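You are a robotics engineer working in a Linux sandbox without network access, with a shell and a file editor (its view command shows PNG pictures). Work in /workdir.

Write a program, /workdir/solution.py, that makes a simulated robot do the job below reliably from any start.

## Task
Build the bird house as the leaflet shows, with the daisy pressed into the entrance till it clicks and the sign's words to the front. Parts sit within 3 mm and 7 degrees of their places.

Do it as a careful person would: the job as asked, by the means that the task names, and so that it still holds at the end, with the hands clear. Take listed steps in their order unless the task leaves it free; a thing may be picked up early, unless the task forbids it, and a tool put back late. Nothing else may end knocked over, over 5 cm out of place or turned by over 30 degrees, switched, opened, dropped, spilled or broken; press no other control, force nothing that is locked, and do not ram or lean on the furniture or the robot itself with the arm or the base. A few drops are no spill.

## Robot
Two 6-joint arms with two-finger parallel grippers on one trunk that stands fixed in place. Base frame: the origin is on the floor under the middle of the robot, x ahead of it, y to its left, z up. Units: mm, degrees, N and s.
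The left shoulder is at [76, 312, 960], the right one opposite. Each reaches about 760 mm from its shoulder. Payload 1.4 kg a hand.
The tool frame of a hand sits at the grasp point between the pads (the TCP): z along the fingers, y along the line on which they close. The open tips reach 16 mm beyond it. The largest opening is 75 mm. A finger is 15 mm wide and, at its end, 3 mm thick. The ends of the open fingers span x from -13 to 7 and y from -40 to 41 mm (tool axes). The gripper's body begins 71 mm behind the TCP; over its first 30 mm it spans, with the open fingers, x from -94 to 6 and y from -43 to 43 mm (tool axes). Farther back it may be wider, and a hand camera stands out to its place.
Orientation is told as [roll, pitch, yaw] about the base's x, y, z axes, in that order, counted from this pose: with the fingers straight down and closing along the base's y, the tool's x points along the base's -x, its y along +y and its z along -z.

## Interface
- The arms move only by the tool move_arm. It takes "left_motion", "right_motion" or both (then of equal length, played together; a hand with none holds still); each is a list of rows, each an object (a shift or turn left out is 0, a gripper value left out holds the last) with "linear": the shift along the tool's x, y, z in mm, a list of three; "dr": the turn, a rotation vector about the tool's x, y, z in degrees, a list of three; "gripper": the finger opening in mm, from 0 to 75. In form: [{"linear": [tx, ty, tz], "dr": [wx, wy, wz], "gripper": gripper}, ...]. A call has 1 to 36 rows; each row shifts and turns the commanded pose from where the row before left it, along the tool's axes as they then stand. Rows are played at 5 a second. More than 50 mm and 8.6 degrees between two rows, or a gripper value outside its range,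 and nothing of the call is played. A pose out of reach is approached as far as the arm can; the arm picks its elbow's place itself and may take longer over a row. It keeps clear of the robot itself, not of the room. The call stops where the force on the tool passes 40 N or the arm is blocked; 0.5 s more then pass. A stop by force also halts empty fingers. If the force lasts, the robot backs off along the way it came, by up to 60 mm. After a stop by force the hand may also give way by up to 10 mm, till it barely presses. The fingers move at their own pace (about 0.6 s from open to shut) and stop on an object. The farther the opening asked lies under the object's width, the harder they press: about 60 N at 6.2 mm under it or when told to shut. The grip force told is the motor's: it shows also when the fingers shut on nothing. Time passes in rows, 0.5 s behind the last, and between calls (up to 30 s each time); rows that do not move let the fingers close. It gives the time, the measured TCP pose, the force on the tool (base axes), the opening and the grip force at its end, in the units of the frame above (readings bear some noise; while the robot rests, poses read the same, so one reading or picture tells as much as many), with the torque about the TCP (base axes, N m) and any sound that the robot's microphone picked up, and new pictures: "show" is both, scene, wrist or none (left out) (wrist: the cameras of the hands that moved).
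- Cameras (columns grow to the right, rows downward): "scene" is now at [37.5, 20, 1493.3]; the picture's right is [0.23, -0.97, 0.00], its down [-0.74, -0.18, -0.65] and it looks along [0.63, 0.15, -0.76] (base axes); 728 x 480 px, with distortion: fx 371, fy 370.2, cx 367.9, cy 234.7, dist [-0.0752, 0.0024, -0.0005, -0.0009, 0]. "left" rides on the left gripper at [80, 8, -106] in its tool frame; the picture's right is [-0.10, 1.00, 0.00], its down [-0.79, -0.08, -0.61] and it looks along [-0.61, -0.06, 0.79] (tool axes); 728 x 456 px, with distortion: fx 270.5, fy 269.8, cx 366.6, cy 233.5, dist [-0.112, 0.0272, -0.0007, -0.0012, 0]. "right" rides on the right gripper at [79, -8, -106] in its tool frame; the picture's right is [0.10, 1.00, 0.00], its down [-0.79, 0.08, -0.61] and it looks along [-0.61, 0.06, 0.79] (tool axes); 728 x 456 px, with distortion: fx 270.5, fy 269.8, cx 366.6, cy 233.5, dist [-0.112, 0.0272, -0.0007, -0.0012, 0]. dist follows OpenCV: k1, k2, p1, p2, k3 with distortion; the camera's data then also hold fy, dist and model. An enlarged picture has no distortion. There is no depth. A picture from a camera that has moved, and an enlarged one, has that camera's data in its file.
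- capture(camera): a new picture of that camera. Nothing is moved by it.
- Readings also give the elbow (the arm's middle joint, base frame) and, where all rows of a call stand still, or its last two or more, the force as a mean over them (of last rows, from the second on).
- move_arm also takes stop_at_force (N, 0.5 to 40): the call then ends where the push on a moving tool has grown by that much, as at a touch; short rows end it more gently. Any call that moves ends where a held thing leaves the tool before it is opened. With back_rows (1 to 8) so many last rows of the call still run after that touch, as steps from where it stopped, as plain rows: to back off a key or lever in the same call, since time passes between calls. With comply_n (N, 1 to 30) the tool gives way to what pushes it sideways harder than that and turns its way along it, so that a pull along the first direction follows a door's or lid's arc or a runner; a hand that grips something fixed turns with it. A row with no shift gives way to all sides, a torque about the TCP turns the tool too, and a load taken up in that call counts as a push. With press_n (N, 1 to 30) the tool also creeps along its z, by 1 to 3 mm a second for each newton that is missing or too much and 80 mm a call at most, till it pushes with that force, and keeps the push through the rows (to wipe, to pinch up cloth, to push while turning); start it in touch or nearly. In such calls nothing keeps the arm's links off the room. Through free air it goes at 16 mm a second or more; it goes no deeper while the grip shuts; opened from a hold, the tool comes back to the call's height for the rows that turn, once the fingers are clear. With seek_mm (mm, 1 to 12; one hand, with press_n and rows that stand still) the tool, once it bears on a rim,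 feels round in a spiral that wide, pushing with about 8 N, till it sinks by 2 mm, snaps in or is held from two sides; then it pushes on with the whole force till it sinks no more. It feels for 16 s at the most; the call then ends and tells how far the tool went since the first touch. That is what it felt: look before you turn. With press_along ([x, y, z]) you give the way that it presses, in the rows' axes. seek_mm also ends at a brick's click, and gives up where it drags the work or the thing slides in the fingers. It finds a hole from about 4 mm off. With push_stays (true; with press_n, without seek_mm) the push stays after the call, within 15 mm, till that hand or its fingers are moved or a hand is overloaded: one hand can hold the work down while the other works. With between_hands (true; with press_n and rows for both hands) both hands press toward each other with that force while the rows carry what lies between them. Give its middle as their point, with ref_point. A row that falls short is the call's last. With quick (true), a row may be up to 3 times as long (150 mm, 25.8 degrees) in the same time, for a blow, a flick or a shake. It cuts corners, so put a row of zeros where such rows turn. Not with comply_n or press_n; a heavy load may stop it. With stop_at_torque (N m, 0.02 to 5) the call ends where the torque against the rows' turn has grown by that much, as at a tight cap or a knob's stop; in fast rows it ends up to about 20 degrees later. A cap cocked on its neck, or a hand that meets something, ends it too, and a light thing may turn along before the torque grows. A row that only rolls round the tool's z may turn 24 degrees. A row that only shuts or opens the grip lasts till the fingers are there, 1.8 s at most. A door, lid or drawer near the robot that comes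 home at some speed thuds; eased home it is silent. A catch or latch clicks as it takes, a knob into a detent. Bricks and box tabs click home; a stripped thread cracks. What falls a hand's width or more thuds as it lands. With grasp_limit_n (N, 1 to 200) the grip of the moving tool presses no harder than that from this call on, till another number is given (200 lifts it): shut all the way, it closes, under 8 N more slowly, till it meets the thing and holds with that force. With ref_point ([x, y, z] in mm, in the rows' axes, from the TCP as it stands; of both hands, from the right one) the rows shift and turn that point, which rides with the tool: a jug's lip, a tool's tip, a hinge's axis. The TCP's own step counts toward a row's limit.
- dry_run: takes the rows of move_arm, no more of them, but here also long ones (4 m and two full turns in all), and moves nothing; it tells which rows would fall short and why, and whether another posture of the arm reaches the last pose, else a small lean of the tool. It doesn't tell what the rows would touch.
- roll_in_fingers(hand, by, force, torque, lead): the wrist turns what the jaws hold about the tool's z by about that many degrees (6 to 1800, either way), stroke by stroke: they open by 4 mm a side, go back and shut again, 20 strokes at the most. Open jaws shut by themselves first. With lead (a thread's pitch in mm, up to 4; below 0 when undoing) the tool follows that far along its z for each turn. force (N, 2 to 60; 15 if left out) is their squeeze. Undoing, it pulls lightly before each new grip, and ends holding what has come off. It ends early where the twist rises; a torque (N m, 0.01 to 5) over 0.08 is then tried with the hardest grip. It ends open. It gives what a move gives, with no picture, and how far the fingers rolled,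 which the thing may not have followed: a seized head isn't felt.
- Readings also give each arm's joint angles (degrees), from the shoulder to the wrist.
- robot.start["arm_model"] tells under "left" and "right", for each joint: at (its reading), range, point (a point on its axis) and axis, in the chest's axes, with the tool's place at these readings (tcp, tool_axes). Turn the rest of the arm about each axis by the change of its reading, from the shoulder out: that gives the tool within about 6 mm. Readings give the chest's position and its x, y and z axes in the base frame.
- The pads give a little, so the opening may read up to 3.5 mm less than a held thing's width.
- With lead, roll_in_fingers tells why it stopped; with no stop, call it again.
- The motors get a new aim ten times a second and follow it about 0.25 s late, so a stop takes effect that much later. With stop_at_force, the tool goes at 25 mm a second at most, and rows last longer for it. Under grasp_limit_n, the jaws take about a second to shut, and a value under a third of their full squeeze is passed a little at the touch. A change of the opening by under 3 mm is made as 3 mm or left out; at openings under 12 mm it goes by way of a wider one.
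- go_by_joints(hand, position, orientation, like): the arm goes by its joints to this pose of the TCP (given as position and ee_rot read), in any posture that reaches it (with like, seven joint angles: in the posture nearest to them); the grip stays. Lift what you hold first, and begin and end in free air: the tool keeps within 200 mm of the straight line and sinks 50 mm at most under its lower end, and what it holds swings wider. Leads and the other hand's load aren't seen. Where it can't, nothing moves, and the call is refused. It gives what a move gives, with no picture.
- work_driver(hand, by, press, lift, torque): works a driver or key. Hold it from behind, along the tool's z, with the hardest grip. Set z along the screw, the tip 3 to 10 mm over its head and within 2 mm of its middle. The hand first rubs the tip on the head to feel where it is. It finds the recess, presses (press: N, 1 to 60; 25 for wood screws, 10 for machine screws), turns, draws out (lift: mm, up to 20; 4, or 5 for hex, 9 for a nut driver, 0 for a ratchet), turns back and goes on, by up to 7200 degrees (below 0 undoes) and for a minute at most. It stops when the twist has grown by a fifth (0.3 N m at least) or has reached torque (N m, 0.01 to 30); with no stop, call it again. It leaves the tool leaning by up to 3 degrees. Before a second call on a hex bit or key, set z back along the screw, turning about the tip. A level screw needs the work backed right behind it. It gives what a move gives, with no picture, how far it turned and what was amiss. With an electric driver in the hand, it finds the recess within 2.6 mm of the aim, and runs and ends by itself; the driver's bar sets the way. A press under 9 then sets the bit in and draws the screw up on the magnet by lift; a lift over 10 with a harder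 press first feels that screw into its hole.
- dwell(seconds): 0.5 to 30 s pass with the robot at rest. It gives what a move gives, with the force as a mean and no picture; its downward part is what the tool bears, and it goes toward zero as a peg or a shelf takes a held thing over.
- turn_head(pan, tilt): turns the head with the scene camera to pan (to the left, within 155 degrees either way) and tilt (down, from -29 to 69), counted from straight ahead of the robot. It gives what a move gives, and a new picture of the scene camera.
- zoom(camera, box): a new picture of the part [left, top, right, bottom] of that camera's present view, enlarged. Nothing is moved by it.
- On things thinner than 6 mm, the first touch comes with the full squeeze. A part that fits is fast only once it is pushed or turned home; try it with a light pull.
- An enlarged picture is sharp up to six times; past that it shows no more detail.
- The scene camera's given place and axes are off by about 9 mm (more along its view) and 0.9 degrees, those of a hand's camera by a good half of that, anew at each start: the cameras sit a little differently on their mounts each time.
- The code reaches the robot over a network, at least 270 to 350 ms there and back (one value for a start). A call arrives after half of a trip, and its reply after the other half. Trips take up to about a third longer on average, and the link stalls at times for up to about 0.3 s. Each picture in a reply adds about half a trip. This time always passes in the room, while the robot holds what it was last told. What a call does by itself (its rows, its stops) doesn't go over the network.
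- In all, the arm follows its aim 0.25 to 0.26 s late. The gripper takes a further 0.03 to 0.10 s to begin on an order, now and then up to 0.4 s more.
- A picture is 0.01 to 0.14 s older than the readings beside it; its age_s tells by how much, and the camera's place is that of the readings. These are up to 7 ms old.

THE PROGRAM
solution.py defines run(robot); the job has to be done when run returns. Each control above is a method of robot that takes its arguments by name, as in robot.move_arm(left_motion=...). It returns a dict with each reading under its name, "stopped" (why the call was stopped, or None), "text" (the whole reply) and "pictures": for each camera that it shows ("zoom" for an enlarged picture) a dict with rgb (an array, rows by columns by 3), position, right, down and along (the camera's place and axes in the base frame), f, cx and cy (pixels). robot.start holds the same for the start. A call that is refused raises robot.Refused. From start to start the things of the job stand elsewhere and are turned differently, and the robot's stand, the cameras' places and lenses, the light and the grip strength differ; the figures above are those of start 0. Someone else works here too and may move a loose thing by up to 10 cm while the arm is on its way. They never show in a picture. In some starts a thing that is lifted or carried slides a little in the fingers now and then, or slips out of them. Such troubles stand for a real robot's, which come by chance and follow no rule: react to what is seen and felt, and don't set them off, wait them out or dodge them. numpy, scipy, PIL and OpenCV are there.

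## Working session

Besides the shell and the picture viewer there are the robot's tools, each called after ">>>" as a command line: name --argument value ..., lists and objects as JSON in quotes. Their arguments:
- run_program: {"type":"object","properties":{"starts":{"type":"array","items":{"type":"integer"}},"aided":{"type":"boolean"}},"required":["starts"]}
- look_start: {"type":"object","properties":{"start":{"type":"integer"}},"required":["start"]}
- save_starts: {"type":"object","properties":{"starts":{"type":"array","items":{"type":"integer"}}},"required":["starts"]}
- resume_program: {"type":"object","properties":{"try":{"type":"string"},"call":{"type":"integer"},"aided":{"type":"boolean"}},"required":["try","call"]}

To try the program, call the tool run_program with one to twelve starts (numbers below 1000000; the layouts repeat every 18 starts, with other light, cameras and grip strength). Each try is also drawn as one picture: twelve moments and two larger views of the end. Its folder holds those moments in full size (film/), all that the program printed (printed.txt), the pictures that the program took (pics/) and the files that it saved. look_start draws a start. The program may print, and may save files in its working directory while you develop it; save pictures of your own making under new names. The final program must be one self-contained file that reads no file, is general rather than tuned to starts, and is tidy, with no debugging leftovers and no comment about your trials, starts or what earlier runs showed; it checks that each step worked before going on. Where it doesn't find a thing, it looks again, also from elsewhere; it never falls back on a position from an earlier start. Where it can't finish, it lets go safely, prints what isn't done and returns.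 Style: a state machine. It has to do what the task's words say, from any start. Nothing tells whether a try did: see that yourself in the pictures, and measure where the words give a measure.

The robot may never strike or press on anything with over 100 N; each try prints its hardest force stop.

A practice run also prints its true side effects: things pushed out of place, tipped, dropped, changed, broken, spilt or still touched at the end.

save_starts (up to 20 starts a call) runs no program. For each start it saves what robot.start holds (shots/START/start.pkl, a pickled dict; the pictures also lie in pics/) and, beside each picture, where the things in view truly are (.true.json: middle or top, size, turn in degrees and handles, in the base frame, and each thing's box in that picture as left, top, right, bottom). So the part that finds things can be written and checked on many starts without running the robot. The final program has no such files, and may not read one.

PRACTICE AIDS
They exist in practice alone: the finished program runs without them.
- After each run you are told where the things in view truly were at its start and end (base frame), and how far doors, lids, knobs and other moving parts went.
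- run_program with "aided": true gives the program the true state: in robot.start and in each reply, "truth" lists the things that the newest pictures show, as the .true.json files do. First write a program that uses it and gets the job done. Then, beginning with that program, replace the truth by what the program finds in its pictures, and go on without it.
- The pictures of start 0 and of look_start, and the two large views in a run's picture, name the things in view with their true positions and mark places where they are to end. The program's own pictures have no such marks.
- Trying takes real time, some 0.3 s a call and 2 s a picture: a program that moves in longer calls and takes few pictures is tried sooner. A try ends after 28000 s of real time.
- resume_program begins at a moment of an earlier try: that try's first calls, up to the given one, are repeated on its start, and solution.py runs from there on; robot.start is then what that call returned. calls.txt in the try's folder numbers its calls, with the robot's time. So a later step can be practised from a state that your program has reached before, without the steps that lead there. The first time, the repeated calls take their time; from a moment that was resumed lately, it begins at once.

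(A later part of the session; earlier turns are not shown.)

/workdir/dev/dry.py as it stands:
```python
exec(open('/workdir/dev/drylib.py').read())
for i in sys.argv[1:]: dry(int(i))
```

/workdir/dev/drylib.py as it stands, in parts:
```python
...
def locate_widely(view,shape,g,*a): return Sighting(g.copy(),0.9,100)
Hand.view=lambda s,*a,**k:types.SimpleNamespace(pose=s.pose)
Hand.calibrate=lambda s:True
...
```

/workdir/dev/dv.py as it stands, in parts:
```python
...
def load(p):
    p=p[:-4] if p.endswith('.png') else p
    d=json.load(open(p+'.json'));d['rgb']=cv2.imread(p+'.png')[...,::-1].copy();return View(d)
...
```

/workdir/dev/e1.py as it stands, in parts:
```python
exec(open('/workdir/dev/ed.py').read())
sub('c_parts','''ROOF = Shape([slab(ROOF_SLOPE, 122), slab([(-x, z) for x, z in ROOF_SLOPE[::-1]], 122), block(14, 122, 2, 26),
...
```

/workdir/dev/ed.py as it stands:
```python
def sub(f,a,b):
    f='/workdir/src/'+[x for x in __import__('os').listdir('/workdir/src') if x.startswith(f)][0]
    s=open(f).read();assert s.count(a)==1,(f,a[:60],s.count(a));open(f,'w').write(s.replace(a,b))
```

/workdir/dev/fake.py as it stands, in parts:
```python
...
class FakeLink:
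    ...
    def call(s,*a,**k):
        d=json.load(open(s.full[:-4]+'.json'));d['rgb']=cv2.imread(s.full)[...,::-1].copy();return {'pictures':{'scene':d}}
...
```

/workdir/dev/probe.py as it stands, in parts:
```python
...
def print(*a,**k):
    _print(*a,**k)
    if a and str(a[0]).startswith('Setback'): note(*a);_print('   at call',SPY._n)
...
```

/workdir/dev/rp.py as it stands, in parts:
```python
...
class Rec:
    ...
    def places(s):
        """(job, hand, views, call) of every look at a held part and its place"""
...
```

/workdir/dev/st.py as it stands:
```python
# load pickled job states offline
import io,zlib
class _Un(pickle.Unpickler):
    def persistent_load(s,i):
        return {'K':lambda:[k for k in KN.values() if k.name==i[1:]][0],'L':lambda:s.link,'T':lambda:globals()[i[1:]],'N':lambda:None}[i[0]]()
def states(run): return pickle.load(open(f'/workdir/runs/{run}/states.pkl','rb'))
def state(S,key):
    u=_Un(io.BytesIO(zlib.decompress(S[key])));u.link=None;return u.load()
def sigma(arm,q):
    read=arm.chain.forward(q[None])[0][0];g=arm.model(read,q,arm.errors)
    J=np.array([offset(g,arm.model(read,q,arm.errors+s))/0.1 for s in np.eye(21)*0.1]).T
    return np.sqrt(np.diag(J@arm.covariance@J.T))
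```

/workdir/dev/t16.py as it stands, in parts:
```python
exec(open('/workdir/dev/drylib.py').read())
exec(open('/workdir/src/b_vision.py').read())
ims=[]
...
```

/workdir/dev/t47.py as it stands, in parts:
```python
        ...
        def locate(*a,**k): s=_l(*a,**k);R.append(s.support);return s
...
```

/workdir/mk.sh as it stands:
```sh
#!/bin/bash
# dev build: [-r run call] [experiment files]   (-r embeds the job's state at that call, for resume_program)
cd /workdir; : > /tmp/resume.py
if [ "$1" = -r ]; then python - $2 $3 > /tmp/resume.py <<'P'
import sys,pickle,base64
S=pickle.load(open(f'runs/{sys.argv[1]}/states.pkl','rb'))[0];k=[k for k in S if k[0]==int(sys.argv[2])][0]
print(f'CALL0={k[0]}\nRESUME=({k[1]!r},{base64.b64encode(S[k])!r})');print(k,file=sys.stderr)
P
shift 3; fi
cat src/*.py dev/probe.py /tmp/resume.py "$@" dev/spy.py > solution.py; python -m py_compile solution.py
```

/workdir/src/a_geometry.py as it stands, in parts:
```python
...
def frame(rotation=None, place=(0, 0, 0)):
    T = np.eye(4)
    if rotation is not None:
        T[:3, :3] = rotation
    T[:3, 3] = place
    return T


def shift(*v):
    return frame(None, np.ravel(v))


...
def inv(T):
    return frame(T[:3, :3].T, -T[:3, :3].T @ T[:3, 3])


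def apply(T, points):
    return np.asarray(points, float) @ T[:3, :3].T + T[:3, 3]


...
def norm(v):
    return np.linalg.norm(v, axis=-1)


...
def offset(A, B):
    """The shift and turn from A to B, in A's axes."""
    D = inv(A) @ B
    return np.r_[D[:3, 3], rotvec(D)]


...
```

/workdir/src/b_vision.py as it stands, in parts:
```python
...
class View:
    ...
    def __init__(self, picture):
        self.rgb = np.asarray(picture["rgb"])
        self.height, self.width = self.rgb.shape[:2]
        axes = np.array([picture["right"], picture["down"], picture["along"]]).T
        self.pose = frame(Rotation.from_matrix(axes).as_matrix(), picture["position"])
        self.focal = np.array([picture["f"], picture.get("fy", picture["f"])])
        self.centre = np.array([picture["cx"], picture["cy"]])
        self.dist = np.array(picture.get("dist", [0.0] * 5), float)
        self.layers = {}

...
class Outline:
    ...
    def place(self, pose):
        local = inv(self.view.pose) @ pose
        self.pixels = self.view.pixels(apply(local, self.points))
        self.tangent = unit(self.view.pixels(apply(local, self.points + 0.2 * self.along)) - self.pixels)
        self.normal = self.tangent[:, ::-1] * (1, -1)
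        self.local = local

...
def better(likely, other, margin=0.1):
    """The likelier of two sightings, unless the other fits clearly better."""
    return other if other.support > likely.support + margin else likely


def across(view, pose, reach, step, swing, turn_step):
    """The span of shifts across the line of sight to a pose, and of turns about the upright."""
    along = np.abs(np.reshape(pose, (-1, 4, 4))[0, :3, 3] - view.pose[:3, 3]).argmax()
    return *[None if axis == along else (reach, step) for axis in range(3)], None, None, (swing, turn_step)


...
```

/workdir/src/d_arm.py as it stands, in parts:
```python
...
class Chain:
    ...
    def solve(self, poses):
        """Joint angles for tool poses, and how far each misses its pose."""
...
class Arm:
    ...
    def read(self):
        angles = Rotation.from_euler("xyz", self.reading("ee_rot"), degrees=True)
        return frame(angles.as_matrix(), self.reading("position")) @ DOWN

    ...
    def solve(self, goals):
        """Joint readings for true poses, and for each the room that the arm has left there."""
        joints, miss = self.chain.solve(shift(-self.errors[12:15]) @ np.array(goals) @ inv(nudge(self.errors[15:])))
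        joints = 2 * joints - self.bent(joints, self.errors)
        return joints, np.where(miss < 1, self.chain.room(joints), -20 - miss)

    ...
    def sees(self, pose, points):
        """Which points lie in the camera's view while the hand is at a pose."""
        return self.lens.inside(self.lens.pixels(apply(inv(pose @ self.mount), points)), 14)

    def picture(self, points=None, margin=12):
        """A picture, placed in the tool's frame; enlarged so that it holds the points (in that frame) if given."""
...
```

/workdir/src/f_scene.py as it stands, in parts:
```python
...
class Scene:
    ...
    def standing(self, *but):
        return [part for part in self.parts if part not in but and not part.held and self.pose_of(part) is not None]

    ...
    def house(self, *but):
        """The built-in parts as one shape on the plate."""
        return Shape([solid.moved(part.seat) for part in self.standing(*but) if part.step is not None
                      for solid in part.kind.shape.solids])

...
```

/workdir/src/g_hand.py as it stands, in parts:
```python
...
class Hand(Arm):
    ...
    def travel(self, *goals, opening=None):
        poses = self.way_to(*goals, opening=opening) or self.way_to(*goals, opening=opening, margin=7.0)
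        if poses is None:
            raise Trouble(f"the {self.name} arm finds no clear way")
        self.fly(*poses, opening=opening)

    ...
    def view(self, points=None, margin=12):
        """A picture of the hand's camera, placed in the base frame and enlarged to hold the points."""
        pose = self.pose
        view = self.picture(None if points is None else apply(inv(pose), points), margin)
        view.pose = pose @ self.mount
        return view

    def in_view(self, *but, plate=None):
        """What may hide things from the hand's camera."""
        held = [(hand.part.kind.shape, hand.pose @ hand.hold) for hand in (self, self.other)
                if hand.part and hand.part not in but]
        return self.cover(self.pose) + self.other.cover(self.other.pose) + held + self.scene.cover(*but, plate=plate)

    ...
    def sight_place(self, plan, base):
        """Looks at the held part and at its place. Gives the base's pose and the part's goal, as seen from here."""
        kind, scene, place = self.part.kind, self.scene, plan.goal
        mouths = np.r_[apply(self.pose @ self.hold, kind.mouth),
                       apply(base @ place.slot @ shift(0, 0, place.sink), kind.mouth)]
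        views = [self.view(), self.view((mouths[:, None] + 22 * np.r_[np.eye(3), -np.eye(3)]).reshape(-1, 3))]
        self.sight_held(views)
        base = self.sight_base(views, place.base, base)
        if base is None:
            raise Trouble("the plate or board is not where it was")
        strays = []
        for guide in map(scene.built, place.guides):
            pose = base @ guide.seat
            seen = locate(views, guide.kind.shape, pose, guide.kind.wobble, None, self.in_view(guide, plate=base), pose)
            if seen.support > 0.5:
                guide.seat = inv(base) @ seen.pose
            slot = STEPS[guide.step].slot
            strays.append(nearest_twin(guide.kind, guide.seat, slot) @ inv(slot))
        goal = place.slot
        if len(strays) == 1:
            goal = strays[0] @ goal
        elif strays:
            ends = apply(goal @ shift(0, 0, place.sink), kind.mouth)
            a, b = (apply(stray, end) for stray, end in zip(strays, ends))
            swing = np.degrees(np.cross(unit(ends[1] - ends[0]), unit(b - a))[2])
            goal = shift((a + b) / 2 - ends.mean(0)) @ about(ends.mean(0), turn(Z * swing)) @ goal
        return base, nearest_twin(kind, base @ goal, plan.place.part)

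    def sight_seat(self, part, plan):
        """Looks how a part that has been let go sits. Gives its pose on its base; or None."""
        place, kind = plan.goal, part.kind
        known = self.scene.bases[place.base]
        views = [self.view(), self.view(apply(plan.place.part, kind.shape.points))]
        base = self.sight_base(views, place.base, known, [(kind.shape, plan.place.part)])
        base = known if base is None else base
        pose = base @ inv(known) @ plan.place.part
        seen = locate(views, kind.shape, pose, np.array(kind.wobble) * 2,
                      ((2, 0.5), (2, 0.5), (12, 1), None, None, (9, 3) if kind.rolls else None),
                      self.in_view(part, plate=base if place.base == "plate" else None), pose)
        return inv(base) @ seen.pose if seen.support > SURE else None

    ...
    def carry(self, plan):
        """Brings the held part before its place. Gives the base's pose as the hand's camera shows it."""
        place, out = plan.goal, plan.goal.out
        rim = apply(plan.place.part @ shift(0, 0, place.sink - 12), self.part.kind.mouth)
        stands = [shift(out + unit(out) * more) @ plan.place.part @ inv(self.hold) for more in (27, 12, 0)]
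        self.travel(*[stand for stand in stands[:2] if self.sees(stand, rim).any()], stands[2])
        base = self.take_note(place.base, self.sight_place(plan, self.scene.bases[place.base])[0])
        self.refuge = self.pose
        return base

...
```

```bash
cd /workdir && cat > dev/t67.py <<'E'
exec(open('/workdir/dev/rp.py').read())
import time
def fit(h,views,shape,pose,hiding,narrow):
    spread, span = (5, 5, 3, 0.7, 0.7, 2), across(views[0], pose, 12, 1, 4, 1)
    near = locate(views, shape, pose, spread, span, hiding)
    if narrow: near=better(locate(views, shape, pose, spread, across(views[0], pose, 3, 0.5, 1, 0.5), hiding),near,0.03)
    if near.support > 0.65 or near.shown < 12: return near
    guesses = [shift(-2 * Z) @ pose, shift(2 * Z) @ pose, locate_widely(views[0], shape, pose, 0.7, hiding)[0]]
    return better(near, locate(views, shape, guesses, spread, span, hiding), 0.06)
tot=0
for run in sys.argv[1:]:
    R=Rec(run);L=pickle.load(open(f'/workdir/runs/{run}/log.pkl','rb'))
    for j,h,views,n in R.places():
        es=[e for e in L if e[0]==n and e[1]=='house']
        if not es: continue
        tot+=1
        if es[0][5]>0.68: continue
        sc=j.scene;pose=es[0][3]
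        h.hold=inv(h.pose)@[e for e in L if e[0]==n][0][4]
        built=[p for p in sc.standing() if p.step is not None]
        hiding=h.in_view(*built,plate=pose);shape=sc.house()
        a,b=(fit(h,views,shape,pose,hiding,k) for k in (0,1))
        if norm(offset(a.pose,b.pose)[:3])>0.7 or b.support<0.52:
            print(run,n,h.part.kind.name,'old',round(a.support,2),round(a.shown),offset(pose,a.pose).round(1),'new',round(b.support,2),round(b.shown),offset(pose,b.pose).round(1),flush=True)
print(tot)
E
R=$(ls runs | grep '^03[46]_'); (timeout 560 python dev/t67.py $(echo "$R" | head -12) > /tmp/a.txt &  timeout 560 python dev/t67.py $(echo "$R" | tail -12) > /tmp/b.txt; wait); cat /tmp/a.txt /tmp/b.txt
```

```text
034_start114 522 sign old 0.45 275 [ 13.3 -10.1  -7.9  -1.7  -2.   -0.1] new 0.45 275 [ 13.3 -10.1  -7.9  -1.7  -2.   -0.1]
135
036_start129 661 roof old 0.66 84 [ 0.7 -3.5  3.3 -0.3  0.2  1.1] new 0.82 86 [-0.2 -2.2  0.3 -0.3 -0.1  0.2]
036_start129 684 roof old 0.28 71 [-1.2  3.7  3.6 -0.2  0.1  0.2] new 0.78 82 [ 0.1 -1.   0.6 -0.1 -0.  -0.1]
036_start130 647 roof old 0.42 303 [ 0.2  0.6  1.7  0.   0.  -0.6] new 0.43 302 [ 0.2  0.6  1.7  0.   0.  -0.6]
036_start133 337 plain gable old 0.47 207 [ 0.8  2.4 -1.4 -0.1 -0.1  0. ] new 0.47 207 [ 0.8  2.4 -1.3 -0.1 -0.1  0. ]
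036_start133 346 plain gable old 0.45 169 [-12.2  -8.4 -16.1  -0.6   2.3   0.5] new 0.45 169 [-12.2  -8.4 -16.1  -0.6   2.3   0.5]
152
```

```bash
cd /workdir && cat > /tmp/e.py <<'E'
exec(open('/workdir/dev/ed.py').read())
sub('g_hand','''            near = locate(views, shape, pose, spread, span, hiding)
''','''            near = better(*[locate(views, shape, pose, spread, search, hiding) for search in (short, span)], 0.03)
''')
sub('g_hand','''        spread, span = (5, 5, 3, 0.7, 0.7, 2), across(views[0], pose, 12, 1, 4, 1)
''','''        spread = (5, 5, 3, 0.7, 0.7, 2)
        short, span = across(views[0], pose, 3, 0.5, 1, 0.5), across(views[0], pose, 12, 1, 4, 1)
''')
sub('g_hand','''    def in_view(self, *but, plate=None):
''','''    def views(self, points):
        """A whole and an enlarged picture; they are taken anew while the arm has not come to rest."""
        for _ in range(4):
            views = [self.view(), self.view(points)]
            if norm(views[0].told - views[1].told) < 0.45:
                break
            self.link.call("dwell", seconds=1)
        return views

    def in_view(self, *but, plate=None):
''')
sub('g_hand','''[self.view(), self.view((mouths[:, None] + 22 * np.r_[np.eye(3), -np.eye(3)]).reshape(-1, 3))]''','''self.views((mouths[:, None] + 22 * np.r_[np.eye(3), -np.eye(3)]).reshape(-1, 3))''')
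sub('g_hand','''[self.view(), self.view(apply(plan.place.part, kind.shape.points))]''','''self.views(apply(plan.place.part, kind.shape.points))''')
sub('b_vision','''        self.pose = frame(Rotation.from_matrix(axes).as_matrix(), picture["position"])
''','''        self.told = np.array(picture["position"])
        self.pose = frame(Rotation.from_matrix(axes).as_matrix(), self.told)
''')
sub('g_hand','''        self.travel(*[stand for stand in stands[:2] if self.sees(stand, rim).any()], stands[2])
''','''        easy = itertools.compress(stands[:2], self.solve(stands[:2])[1] > 7)
        self.travel(*[stand for stand in easy if self.sees(stand, rim).any()], stands[2])
''')
E
python /tmp/e.py; awk 'length>120' src/*.py; grep -n "def capture\|def zoom\|def dwell\|position" dev/fake.py dev/drylib.py dev/dry.py | head -20; cat dry.sh; cat src/a_geometry.py | head -60
```

```text
dev/drylib.py:8:        s.ch={h:Chain(s.start['arm_model'][h],np.array(s.start['chest position'])) for h in('left','right')}
dev/drylib.py:9:        s.T={h:frame(Rotation.from_euler('xyz',s.start[h+'_ee_rot'],degrees=True).as_matrix(),s.start[h+'_position'])@DOWN for h in s.ch}
dev/drylib.py:21:                s.state.update({h+'_position':s.T[h][:3,3].copy(),h+'_ee_rot':Rotation.from_matrix((s.T[h]@DOWN)[:3,:3]).as_euler('xyz',degrees=True),h+'_joint angles':np.insert(q[0],2,0)})
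dev/drylib.py:23:    def dwell(s,**k): return s.state
cd /workdir; export OMP_NUM_THREADS=1
a=();b=();n=0;for i in "$@"; do if ((n++%2)); then a+=($i); else b+=($i); fi; done
python dev/dry.py ${a[@]} > /tmp/a0 2>&1 & python dev/dry.py ${b[@]} > /tmp/a1 2>&1; wait; cat /tmp/a0 /tmp/a1
import collections
import dataclasses
import functools
import itertools
import re

import cv2
import numpy as np
from scipy.spatial.transform import Rotation

X, Y, Z = np.eye(3)


class Trouble(Exception):
    """Something is not as it should be; the job goes on from a new look at the table."""


# ---------------------------------------------------------------- poses (4 x 4 matrices, mm and degrees)

def frame(rotation=None, place=(0, 0, 0)):
    T = np.eye(4)
    if rotation is not None:
        T[:3, :3] = rotation
    T[:3, 3] = place
    return T


def shift(*v):
    return frame(None, np.ravel(v))


def turn(vector):
    """The pose that turns by a rotation vector."""
    return frame(cv2.Rodrigues(np.radians(np.asarray(vector, float)))[0])


def standing(x, y, z, yaw):
    return shift(x, y, z) @ turn(Z * yaw)


def inv(T):
    return frame(T[:3, :3].T, -T[:3, :3].T @ T[:3, 3])


def apply(T, points):
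    return np.asarray(points, float) @ T[:3, :3].T + T[:3, 3]


def rotvec(T):
    return Rotation.from_matrix(T[:3, :3]).as_rotvec(degrees=True)


def yaw_of(T):
    return np.degrees(np.arctan2(T[1, 0], T[0, 0]))


def wrap(angle, period=360):
    return (angle + period / 2) % period - period / 2
```

```bash
cd /workdir && timeout 570 bash dry.sh $(seq 0 17) 2>&1 | cut -c1-260
```

```text
1 1s calls=22 rows=375 built=0 pos:L20/20 Traceback (most recent call last):
  File "/workdir/src/g_hand.py", line 355, in carry
    base = self.take_note(place.base, self.sight_place(plan, self.scene.bases[place.base])[0])
                                      ~~~~~~~~~~~~~~~~^^^^^^^^^^^^^^^^^^^^^^^^^^^^^^^^^^^^
  File "/workdir/src/g_hand.py", line 223, in sight_place
    views = self.views((mouths[:, None] + 22 * np.r_[np.eye(3), -np.eye(3)]).reshape(-1, 3))
  File "/workdir/src/g_hand.py", line 99, in views
    if norm(views[0].told - views[1].told) < 0.45:
            ^^^^^^^^^^^^^
AttributeError: 'types.SimpleNamespace' object has no attribute 'told'

3 1s calls=22 rows=391 built=0 pos:L20/20 Traceback (most recent call last):
  File "/workdir/src/g_hand.py", line 355, in carry
    base = self.take_note(place.base, self.sight_place(plan, self.scene.bases[place.base])[0])
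                                      ~~~~~~~~~~~~~~~~^^^^^^^^^^^^^^^^^^^^^^^^^^^^^^^^^^^^
  File "/workdir/src/g_hand.py", line 223, in sight_place
    views = self.views((mouths[:, None] + 22 * np.r_[np.eye(3), -np.eye(3)]).reshape(-1, 3))
  File "/workdir/src/g_hand.py", line 99, in views
    if norm(views[0].told - views[1].told) < 0.45:
            ^^^^^^^^^^^^^
AttributeError: 'types.SimpleNamespace' object has no attribute 'told'

5 1s calls=23 rows=359 built=0 pos:L20/20 Traceback (most recent call last):
  File "/workdir/src/g_hand.py", line 355, in carry
    base = self.take_note(place.base, self.sight_place(plan, self.scene.bases[place.base])[0])
                                      ~~~~~~~~~~~~~~~~^^^^^^^^^^^^^^^^^^^^^^^^^^^^^^^^^^^^
  File "/workdir/src/g_hand.py", line 223, in sight_place
    views = self.views((mouths[:, None] + 22 * np.r_[np.eye(3), -np.eye(3)]).reshape(-1, 3))
  File "/workdir/src/g_hand.py", line 99, in views
    if norm(views[0].told - views[1].told) < 0.45:
            ^^^^^^^^^^^^^
AttributeError: 'types.SimpleNamespace' object has no attribute 'told'

7 1s calls=23 rows=365 built=0 pos:L20/30 Traceback (most recent call last):
  File "/workdir/src/g_hand.py", line 355, in carry
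    base = self.take_note(place.base, self.sight_place(plan, self.scene.bases[place.base])[0])
                                      ~~~~~~~~~~~~~~~~^^^^^^^^^^^^^^^^^^^^^^^^^^^^^^^^^^^^
  File "/workdir/src/g_hand.py", line 223, in sight_place
    views = self.views((mouths[:, None] + 22 * np.r_[np.eye(3), -np.eye(3)]).reshape(-1, 3))
  File "/workdir/src/g_hand.py", line 99, in views
    if norm(views[0].told - views[1].told) < 0.45:
            ^^^^^^^^^^^^^
AttributeError: 'types.SimpleNamespace' object has no attribute 'told'

9 1s calls=23 rows=365 built=0 pos:L20/30 Traceback (most recent call last):
  File "/workdir/src/g_hand.py", line 355, in carry
    base = self.take_note(place.base, self.sight_place(plan, self.scene.bases[place.base])[0])
                                      ~~~~~~~~~~~~~~~~^^^^^^^^^^^^^^^^^^^^^^^^^^^^^^^^^^^^
  File "/workdir/src/g_hand.py", line 223, in sight_place
    views = self.views((mouths[:, None] + 22 * np.r_[np.eye(3), -np.eye(3)]).reshape(-1, 3))
  File "/workdir/src/g_hand.py", line 99, in views
    if norm(views[0].told - views[1].told) < 0.45:
            ^^^^^^^^^^^^^
AttributeError: 'types.SimpleNamespace' object has no attribute 'told'

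11 1s calls=23 rows=341 built=0 pos:L20/40 Traceback (most recent call last):
  File "/workdir/src/g_hand.py", line 355, in carry
    base = self.take_note(place.base, self.sight_place(plan, self.scene.bases[place.base])[0])
                                      ~~~~~~~~~~~~~~~~^^^^^^^^^^^^^^^^^^^^^^^^^^^^^^^^^^^^
  File "/workdir/src/g_hand.py", line 223, in sight_place
    views = self.views((mouths[:, None] + 22 * np.r_[np.eye(3), -np.eye(3)]).reshape(-1, 3))
  File "/workdir/src/g_hand.py", line 99, in views
    if norm(views[0].told - views[1].told) < 0.45:
            ^^^^^^^^^^^^^
AttributeError: 'types.SimpleNamespace' object has no attribute 'told'

13 1s calls=23 rows=375 built=0 pos:L20/20 Traceback (most recent call last):
  File "/workdir/src/g_hand.py", line 355, in carry
    base = self.take_note(place.base, self.sight_place(plan, self.scene.bases[place.base])[0])
                                      ~~~~~~~~~~~~~~~~^^^^^^^^^^^^^^^^^^^^^^^^^^^^^^^^^^^^
  File "/workdir/src/g_hand.py", line 223, in sight_place
    views = self.views((mouths[:, None] + 22 * np.r_[np.eye(3), -np.eye(3)]).reshape(-1, 3))
  File "/workdir/src/g_hand.py", line 99, in views
    if norm(views[0].told - views[1].told) < 0.45:
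            ^^^^^^^^^^^^^
AttributeError: 'types.SimpleNamespace' object has no attribute 'told'

15 1s calls=22 rows=372 built=0 pos:L20/20 Traceback (most recent call last):
  File "/workdir/src/g_hand.py", line 355, in carry
    base = self.take_note(place.base, self.sight_place(plan, self.scene.bases[place.base])[0])
                                      ~~~~~~~~~~~~~~~~^^^^^^^^^^^^^^^^^^^^^^^^^^^^^^^^^^^^
  File "/workdir/src/g_hand.py", line 223, in sight_place
    views = self.views((mouths[:, None] + 22 * np.r_[np.eye(3), -np.eye(3)]).reshape(-1, 3))
  File "/workdir/src/g_hand.py", line 99, in views
    if norm(views[0].told - views[1].told) < 0.45:
            ^^^^^^^^^^^^^
AttributeError: 'types.SimpleNamespace' object has no attribute 'told'

17 1s calls=22 rows=379 built=0 pos:L20/20 Traceback (most recent call last):
  File "/workdir/src/g_hand.py", line 355, in carry
    base = self.take_note(place.base, self.sight_place(plan, self.scene.bases[place.base])[0])
                                      ~~~~~~~~~~~~~~~~^^^^^^^^^^^^^^^^^^^^^^^^^^^^^^^^^^^^
  File "/workdir/src/g_hand.py", line 223, in sight_place
    views = self.views((mouths[:, None] + 22 * np.r_[np.eye(3), -np.eye(3)]).reshape(-1, 3))
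  File "/workdir/src/g_hand.py", line 99, in views
    if norm(views[0].told - views[1].told) < 0.45:
            ^^^^^^^^^^^^^
AttributeError: 'types.SimpleNamespace' object has no attribute 'told'

0 1s calls=22 rows=349 built=0 pos:L20/20 Traceback (most recent call last):
  File "/workdir/src/g_hand.py", line 355, in carry
    base = self.take_note(place.base, self.sight_place(plan, self.scene.bases[place.base])[0])
                                      ~~~~~~~~~~~~~~~~^^^^^^^^^^^^^^^^^^^^^^^^^^^^^^^^^^^^
  File "/workdir/src/g_hand.py", line 223, in sight_place
    views = self.views((mouths[:, None] + 22 * np.r_[np.eye(3), -np.eye(3)]).reshape(-1, 3))
  File "/workdir/src/g_hand.py", line 99, in views
    if norm(views[0].told - views[1].told) < 0.45:
            ^^^^^^^^^^^^^
AttributeError: 'types.SimpleNamespace' object has no attribute 'told'

2 1s calls=21 rows=320 built=0 pos:L20/30 Traceback (most recent call last):
  File "/workdir/src/g_hand.py", line 355, in carry
    base = self.take_note(place.base, self.sight_place(plan, self.scene.bases[place.base])[0])
                                      ~~~~~~~~~~~~~~~~^^^^^^^^^^^^^^^^^^^^^^^^^^^^^^^^^^^^
  File "/workdir/src/g_hand.py", line 223, in sight_place
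    views = self.views((mouths[:, None] + 22 * np.r_[np.eye(3), -np.eye(3)]).reshape(-1, 3))
  File "/workdir/src/g_hand.py", line 99, in views
    if norm(views[0].told - views[1].told) < 0.45:
            ^^^^^^^^^^^^^
AttributeError: 'types.SimpleNamespace' object has no attribute 'told'

4 1s calls=22 rows=379 built=0 pos:L20/20 Traceback (most recent call last):
  File "/workdir/src/g_hand.py", line 355, in carry
    base = self.take_note(place.base, self.sight_place(plan, self.scene.bases[place.base])[0])
                                      ~~~~~~~~~~~~~~~~^^^^^^^^^^^^^^^^^^^^^^^^^^^^^^^^^^^^
  File "/workdir/src/g_hand.py", line 223, in sight_place
    views = self.views((mouths[:, None] + 22 * np.r_[np.eye(3), -np.eye(3)]).reshape(-1, 3))
  File "/workdir/src/g_hand.py", line 99, in views
    if norm(views[0].told - views[1].told) < 0.45:
            ^^^^^^^^^^^^^
AttributeError: 'types.SimpleNamespace' object has no attribute 'told'

6 1s calls=23 rows=385 built=0 pos:L20/20 Traceback (most recent call last):
  File "/workdir/src/g_hand.py", line 355, in carry
    base = self.take_note(place.base, self.sight_place(plan, self.scene.bases[place.base])[0])
                                      ~~~~~~~~~~~~~~~~^^^^^^^^^^^^^^^^^^^^^^^^^^^^^^^^^^^^
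  File "/workdir/src/g_hand.py", line 223, in sight_place
    views = self.views((mouths[:, None] + 22 * np.r_[np.eye(3), -np.eye(3)]).reshape(-1, 3))
  File "/workdir/src/g_hand.py", line 99, in views
    if norm(views[0].told - views[1].told) < 0.45:
            ^^^^^^^^^^^^^
AttributeError: 'types.SimpleNamespace' object has no attribute 'told'

8 1s calls=22 rows=330 built=0 pos:L20/30 Traceback (most recent call last):
  File "/workdir/src/g_hand.py", line 355, in carry
    base = self.take_note(place.base, self.sight_place(plan, self.scene.bases[place.base])[0])
                                      ~~~~~~~~~~~~~~~~^^^^^^^^^^^^^^^^^^^^^^^^^^^^^^^^^^^^
  File "/workdir/src/g_hand.py", line 223, in sight_place
    views = self.views((mouths[:, None] + 22 * np.r_[np.eye(3), -np.eye(3)]).reshape(-1, 3))
  File "/workdir/src/g_hand.py", line 99, in views
    if norm(views[0].told - views[1].told) < 0.45:
            ^^^^^^^^^^^^^
AttributeError: 'types.SimpleNamespace' object has no attribute 'told'

10 1s calls=22 rows=343 built=0 pos:L20/20 Traceback (most recent call last):
  File "/workdir/src/g_hand.py", line 355, in carry
    base = self.take_note(place.base, self.sight_place(plan, self.scene.bases[place.base])[0])
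                                      ~~~~~~~~~~~~~~~~^^^^^^^^^^^^^^^^^^^^^^^^^^^^^^^^^^^^
  File "/workdir/src/g_hand.py", line 223, in sight_place
    views = self.views((mouths[:, None] + 22 * np.r_[np.eye(3), -np.eye(3)]).reshape(-1, 3))
  File "/workdir/src/g_hand.py", line 99, in views
    if norm(views[0].told - views[1].told) < 0.45:
            ^^^^^^^^^^^^^
AttributeError: 'types.SimpleNamespace' object has no attribute 'told'

12 1s calls=22 rows=384 built=0 pos:L20/20 Traceback (most recent call last):
  File "/workdir/src/g_hand.py", line 355, in carry
    base = self.take_note(place.base, self.sight_place(plan, self.scene.bases[place.base])[0])
                                      ~~~~~~~~~~~~~~~~^^^^^^^^^^^^^^^^^^^^^^^^^^^^^^^^^^^^
  File "/workdir/src/g_hand.py", line 223, in sight_place
    views = self.views((mouths[:, None] + 22 * np.r_[np.eye(3), -np.eye(3)]).reshape(-1, 3))
  File "/workdir/src/g_hand.py", line 99, in views
    if norm(views[0].told - views[1].told) < 0.45:
            ^^^^^^^^^^^^^
AttributeError: 'types.SimpleNamespace' object has no attribute 'told'

14 1s calls=23 rows=356 built=0 pos:L20/30 Traceback (most recent call last):
  File "/workdir/src/g_hand.py", line 355, in carry
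    base = self.take_note(place.base, self.sight_place(plan, self.scene.bases[place.base])[0])
                                      ~~~~~~~~~~~~~~~~^^^^^^^^^^^^^^^^^^^^^^^^^^^^^^^^^^^^
  File "/workdir/src/g_hand.py", line 223, in sight_place
    views = self.views((mouths[:, None] + 22 * np.r_[np.eye(3), -np.eye(3)]).reshape(-1, 3))
  File "/workdir/src/g_hand.py", line 99, in views
    if norm(views[0].told - views[1].told) < 0.45:
            ^^^^^^^^^^^^^
AttributeError: 'types.SimpleNamespace' object has no attribute 'told'

16 1s calls=23 rows=385 built=0 pos:L20/20 Traceback (most recent call last):
  File "/workdir/src/g_hand.py", line 355, in carry
    base = self.take_note(place.base, self.sight_place(plan, self.scene.bases[place.base])[0])
                                      ~~~~~~~~~~~~~~~~^^^^^^^^^^^^^^^^^^^^^^^^^^^^^^^^^^^^
  File "/workdir/src/g_hand.py", line 223, in sight_place
    views = self.views((mouths[:, None] + 22 * np.r_[np.eye(3), -np.eye(3)]).reshape(-1, 3))
  File "/workdir/src/g_hand.py", line 99, in views
    if norm(views[0].told - views[1].told) < 0.45:
            ^^^^^^^^^^^^^
AttributeError: 'types.SimpleNamespace' object has no attribute 'told'
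```

```bash
cd /workdir && grep -n "SimpleNamespace" dev/dry*.py; sed -i 's/SimpleNamespace(/SimpleNamespace(told=np.zeros(3),/' dev/drylib.py dev/dry.py; grep -n "SimpleNamespace" dev/dry*.py; timeout 570 bash dry.sh $(seq 0 17) 2>&1 | cut -c1-200 | head -40
```

```text
dev/drylib.py:27:Hand.view=lambda s,*a,**k:types.SimpleNamespace(pose=s.pose)
dev/drylib.py:27:Hand.view=lambda s,*a,**k:types.SimpleNamespace(told=np.zeros(3),pose=s.pose)
/workdir/src/d_arm.py:257: UserWarning: Gimbal lock detected. Setting third angle to zero since it is not possible to uniquely determine all angles.
  reply = self.link.call("move_arm", **{f"{self.name}_motion": rows}, **options)
1 40s calls=312 rows=2911 built=14 pos:L20/20 pos:R20/30(turn>430,30,-90) pos:L20/30 pos:L20/20 pos:L20/30 sid:L71/40 sid:L71/35 pla:L71/40 ent:L71/30 dai:R30/-20 ent:L4/70 sig:R6/20 fen:R5/40 fen:R64
3 34s calls=297 rows=2831 built=14 pos:L20/20 pos:R20/30(turn>425,30,-90) pos:R20/40 pos:L20/20 pos:L20/30 sid:L4/30 sid:L71/25 pla:L71/40 ent:L71/30 dai:R30/-20 ent:L4/70 sig:R6/20 fen:R5/30 fen:R64/
5 37s calls=292 rows=2662 built=14 pos:L20/20 pos:L20/30(turn>430,67,-90) pos:L20/20 pos:L20/20 pos:L20/30 sid:L71/35 sid:L71/35 pla:L71/30 ent:L71/30 dai:R30/-10 ent:L4/70 sig:R48/50 fen:R5/40 fen:R6
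7 51s calls=293 rows=2801 built=14 pos:L20/30 pos:R20/30(turn>430,-22,-90) pos:L20/40 pos:L20/20 pos:L20/30 sid:L71/40 sid:L71/35 pla:L71/40 ent:L71/40 dai:R30/-20 ent:L4/70 sig:R48/50 fen:R64/40 fen:
9 26s calls=274 rows=2596 built=14 pos:L20/30 pos:L20/30(turn>430,24,-90) pos:L20/30 pos:L20/20 pos:L20/30 sid:L71/40 sid:L71/35 pla:L71/40 ent:L71/30 dai:R30/-20 ent:L4/70 sig:R48/50 fen:R64/40 fen:R
11 38s calls=302 rows=2809 built=14 pos:L20/40 pos:R20/40(turn>485,-8,-154) pos:R20/30(turn>450,20,-90) pos:L20/40 pos:L20/30 pos:L20/30 sid:L71/40 sid:L71/40 pla:L71/40 ent:L71/40 dai:R30/-10 ent:L4/
13 76s calls=325 rows=3076 built=14 pos:L20/20 pos:R20/30(turn>430,-23,-90) pos:R20/30 pos:L20/20 pos:L20/20 sid:L71/40 sid:L71/35 pla:L71/40 ent:L71/40 dai:R30/-20 ent:L4/70 sig:R48/50 fen:R5/30 fen:
15 48s calls=322 rows=2996 built=14 pos:L20/20 pos:R20/40(turn>430,67,-35) pos:L20/30(turn>430,39,-90) pos:L20/20 pos:L20/30 pos:L20/30 sid:L71/35 sid:L71/35 pla:L71/40 ent:L71/30 dai:R30/-20 ent:L4/7
17 38s calls=296 rows=2791 built=14 pos:L20/20 pos:L20/20(turn>430,30,-90) pos:L20/30 pos:L20/20 pos:L20/30 sid:L71/40 sid:L71/35 pla:L71/40 ent:L71/30 dai:R30/-20 ent:L4/70 sig:R48/50 fen:R5/30 fen:R
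0 22s calls=276 rows=2562 built=14 pos:L20/20 pos:L20/30(turn>430,30,-91) pos:L20/30 pos:L20/20 pos:L20/30 sid:L71/40 sid:L71/35 pla:L71/40 ent:L71/30 dai:R30/-10 ent:L4/70 sig:R48/50 fen:R64/40 fen:R
2 34s calls=287 rows=2597 built=14 pos:L20/30 pos:L20/30(turn>448,73,-90) pos:L20/30 pos:L20/30 pos:L20/30 sid:L71/40 sid:L71/40 pla:L71/40 ent:L71/30 dai:R30/-10 ent:L4/70 sig:R48/50 fen:R64/40 fen:R
4 39s calls=297 rows=2758 built=14 pos:L20/20 pos:L20/30(turn>430,30,-88) pos:R20/50 pos:L20/20 pos:L20/30 sid:L71/35 sid:L71/35 pla:L71/40 ent:L71/30 dai:R30/-20 ent:L4/70 sig:R6/20 fen:R5/30 fen:R64
6 46s calls=297 rows=2870 built=14 pos:L20/20 pos:R20/30(turn>430,25,-90) pos:R20/40 pos:L20/20 pos:L20/30 sid:L71/35 sid:L71/30 pla:L71/40 ent:L71/30 dai:R30/-20 ent:L4/70 sig:R6/20 fen:R5/30 fen:R64
8 37s calls=283 rows=2617 built=14 pos:L20/30 pos:L20/30(turn>498,57,-135) pos:L20/30(turn>463,30,-90) pos:L20/40 pos:L20/30 pos:L20/30 sid:L71/45 sid:L71/45 pla:L71/40 ent:L71/40 dai:R30/-10 ent:L4/7
10 26s calls=273 rows=2522 built=14 pos:L20/20 pos:L20/30(turn>430,31,-90) pos:L20/30 pos:L20/20 pos:L20/30 sid:L71/40 sid:L71/35 pla:L71/40 ent:L71/30 dai:R30/-10 ent:L4/70 sig:R48/50 fen:R64/40 fen:
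12 87s calls=334 rows=3138 built=14 pos:L20/20 pos:L20/20(turn>424,30,-90) pos:L20/20 pos:L20/20 pos:L20/30 sid:L4/30 sid:L71/25 pla:L71/40 ent:L71/30 dai:R30/-20 ent:L4/70 sig:R6/20 fen:L5/20 fen:L5/
14 41s calls=275 rows=2558 built=14 pos:L20/30 pos:L20/30(turn>430,30,-90) pos:L20/30 pos:L20/30 pos:L20/30 sid:L71/40 sid:L71/35 pla:L71/40 ent:L71/30 dai:R30/-20 ent:L4/70 sig:R48/50 fen:R64/40 fen:
16 37s calls=295 rows=2864 built=14 pos:L20/20 pos:R20/30(turn>430,-25,-90) pos:R20/30 pos:L20/20 pos:L20/30 sid:L71/40 sid:L71/35 pla:L71/40 ent:L71/40 dai:R30/-20 ent:L4/70 sig:R6/10 fen:R5/30 fen:L
```

```bash
cd /workdir && ./mk.sh && cp -r src bak/src_038
```

```text
(no output)
```

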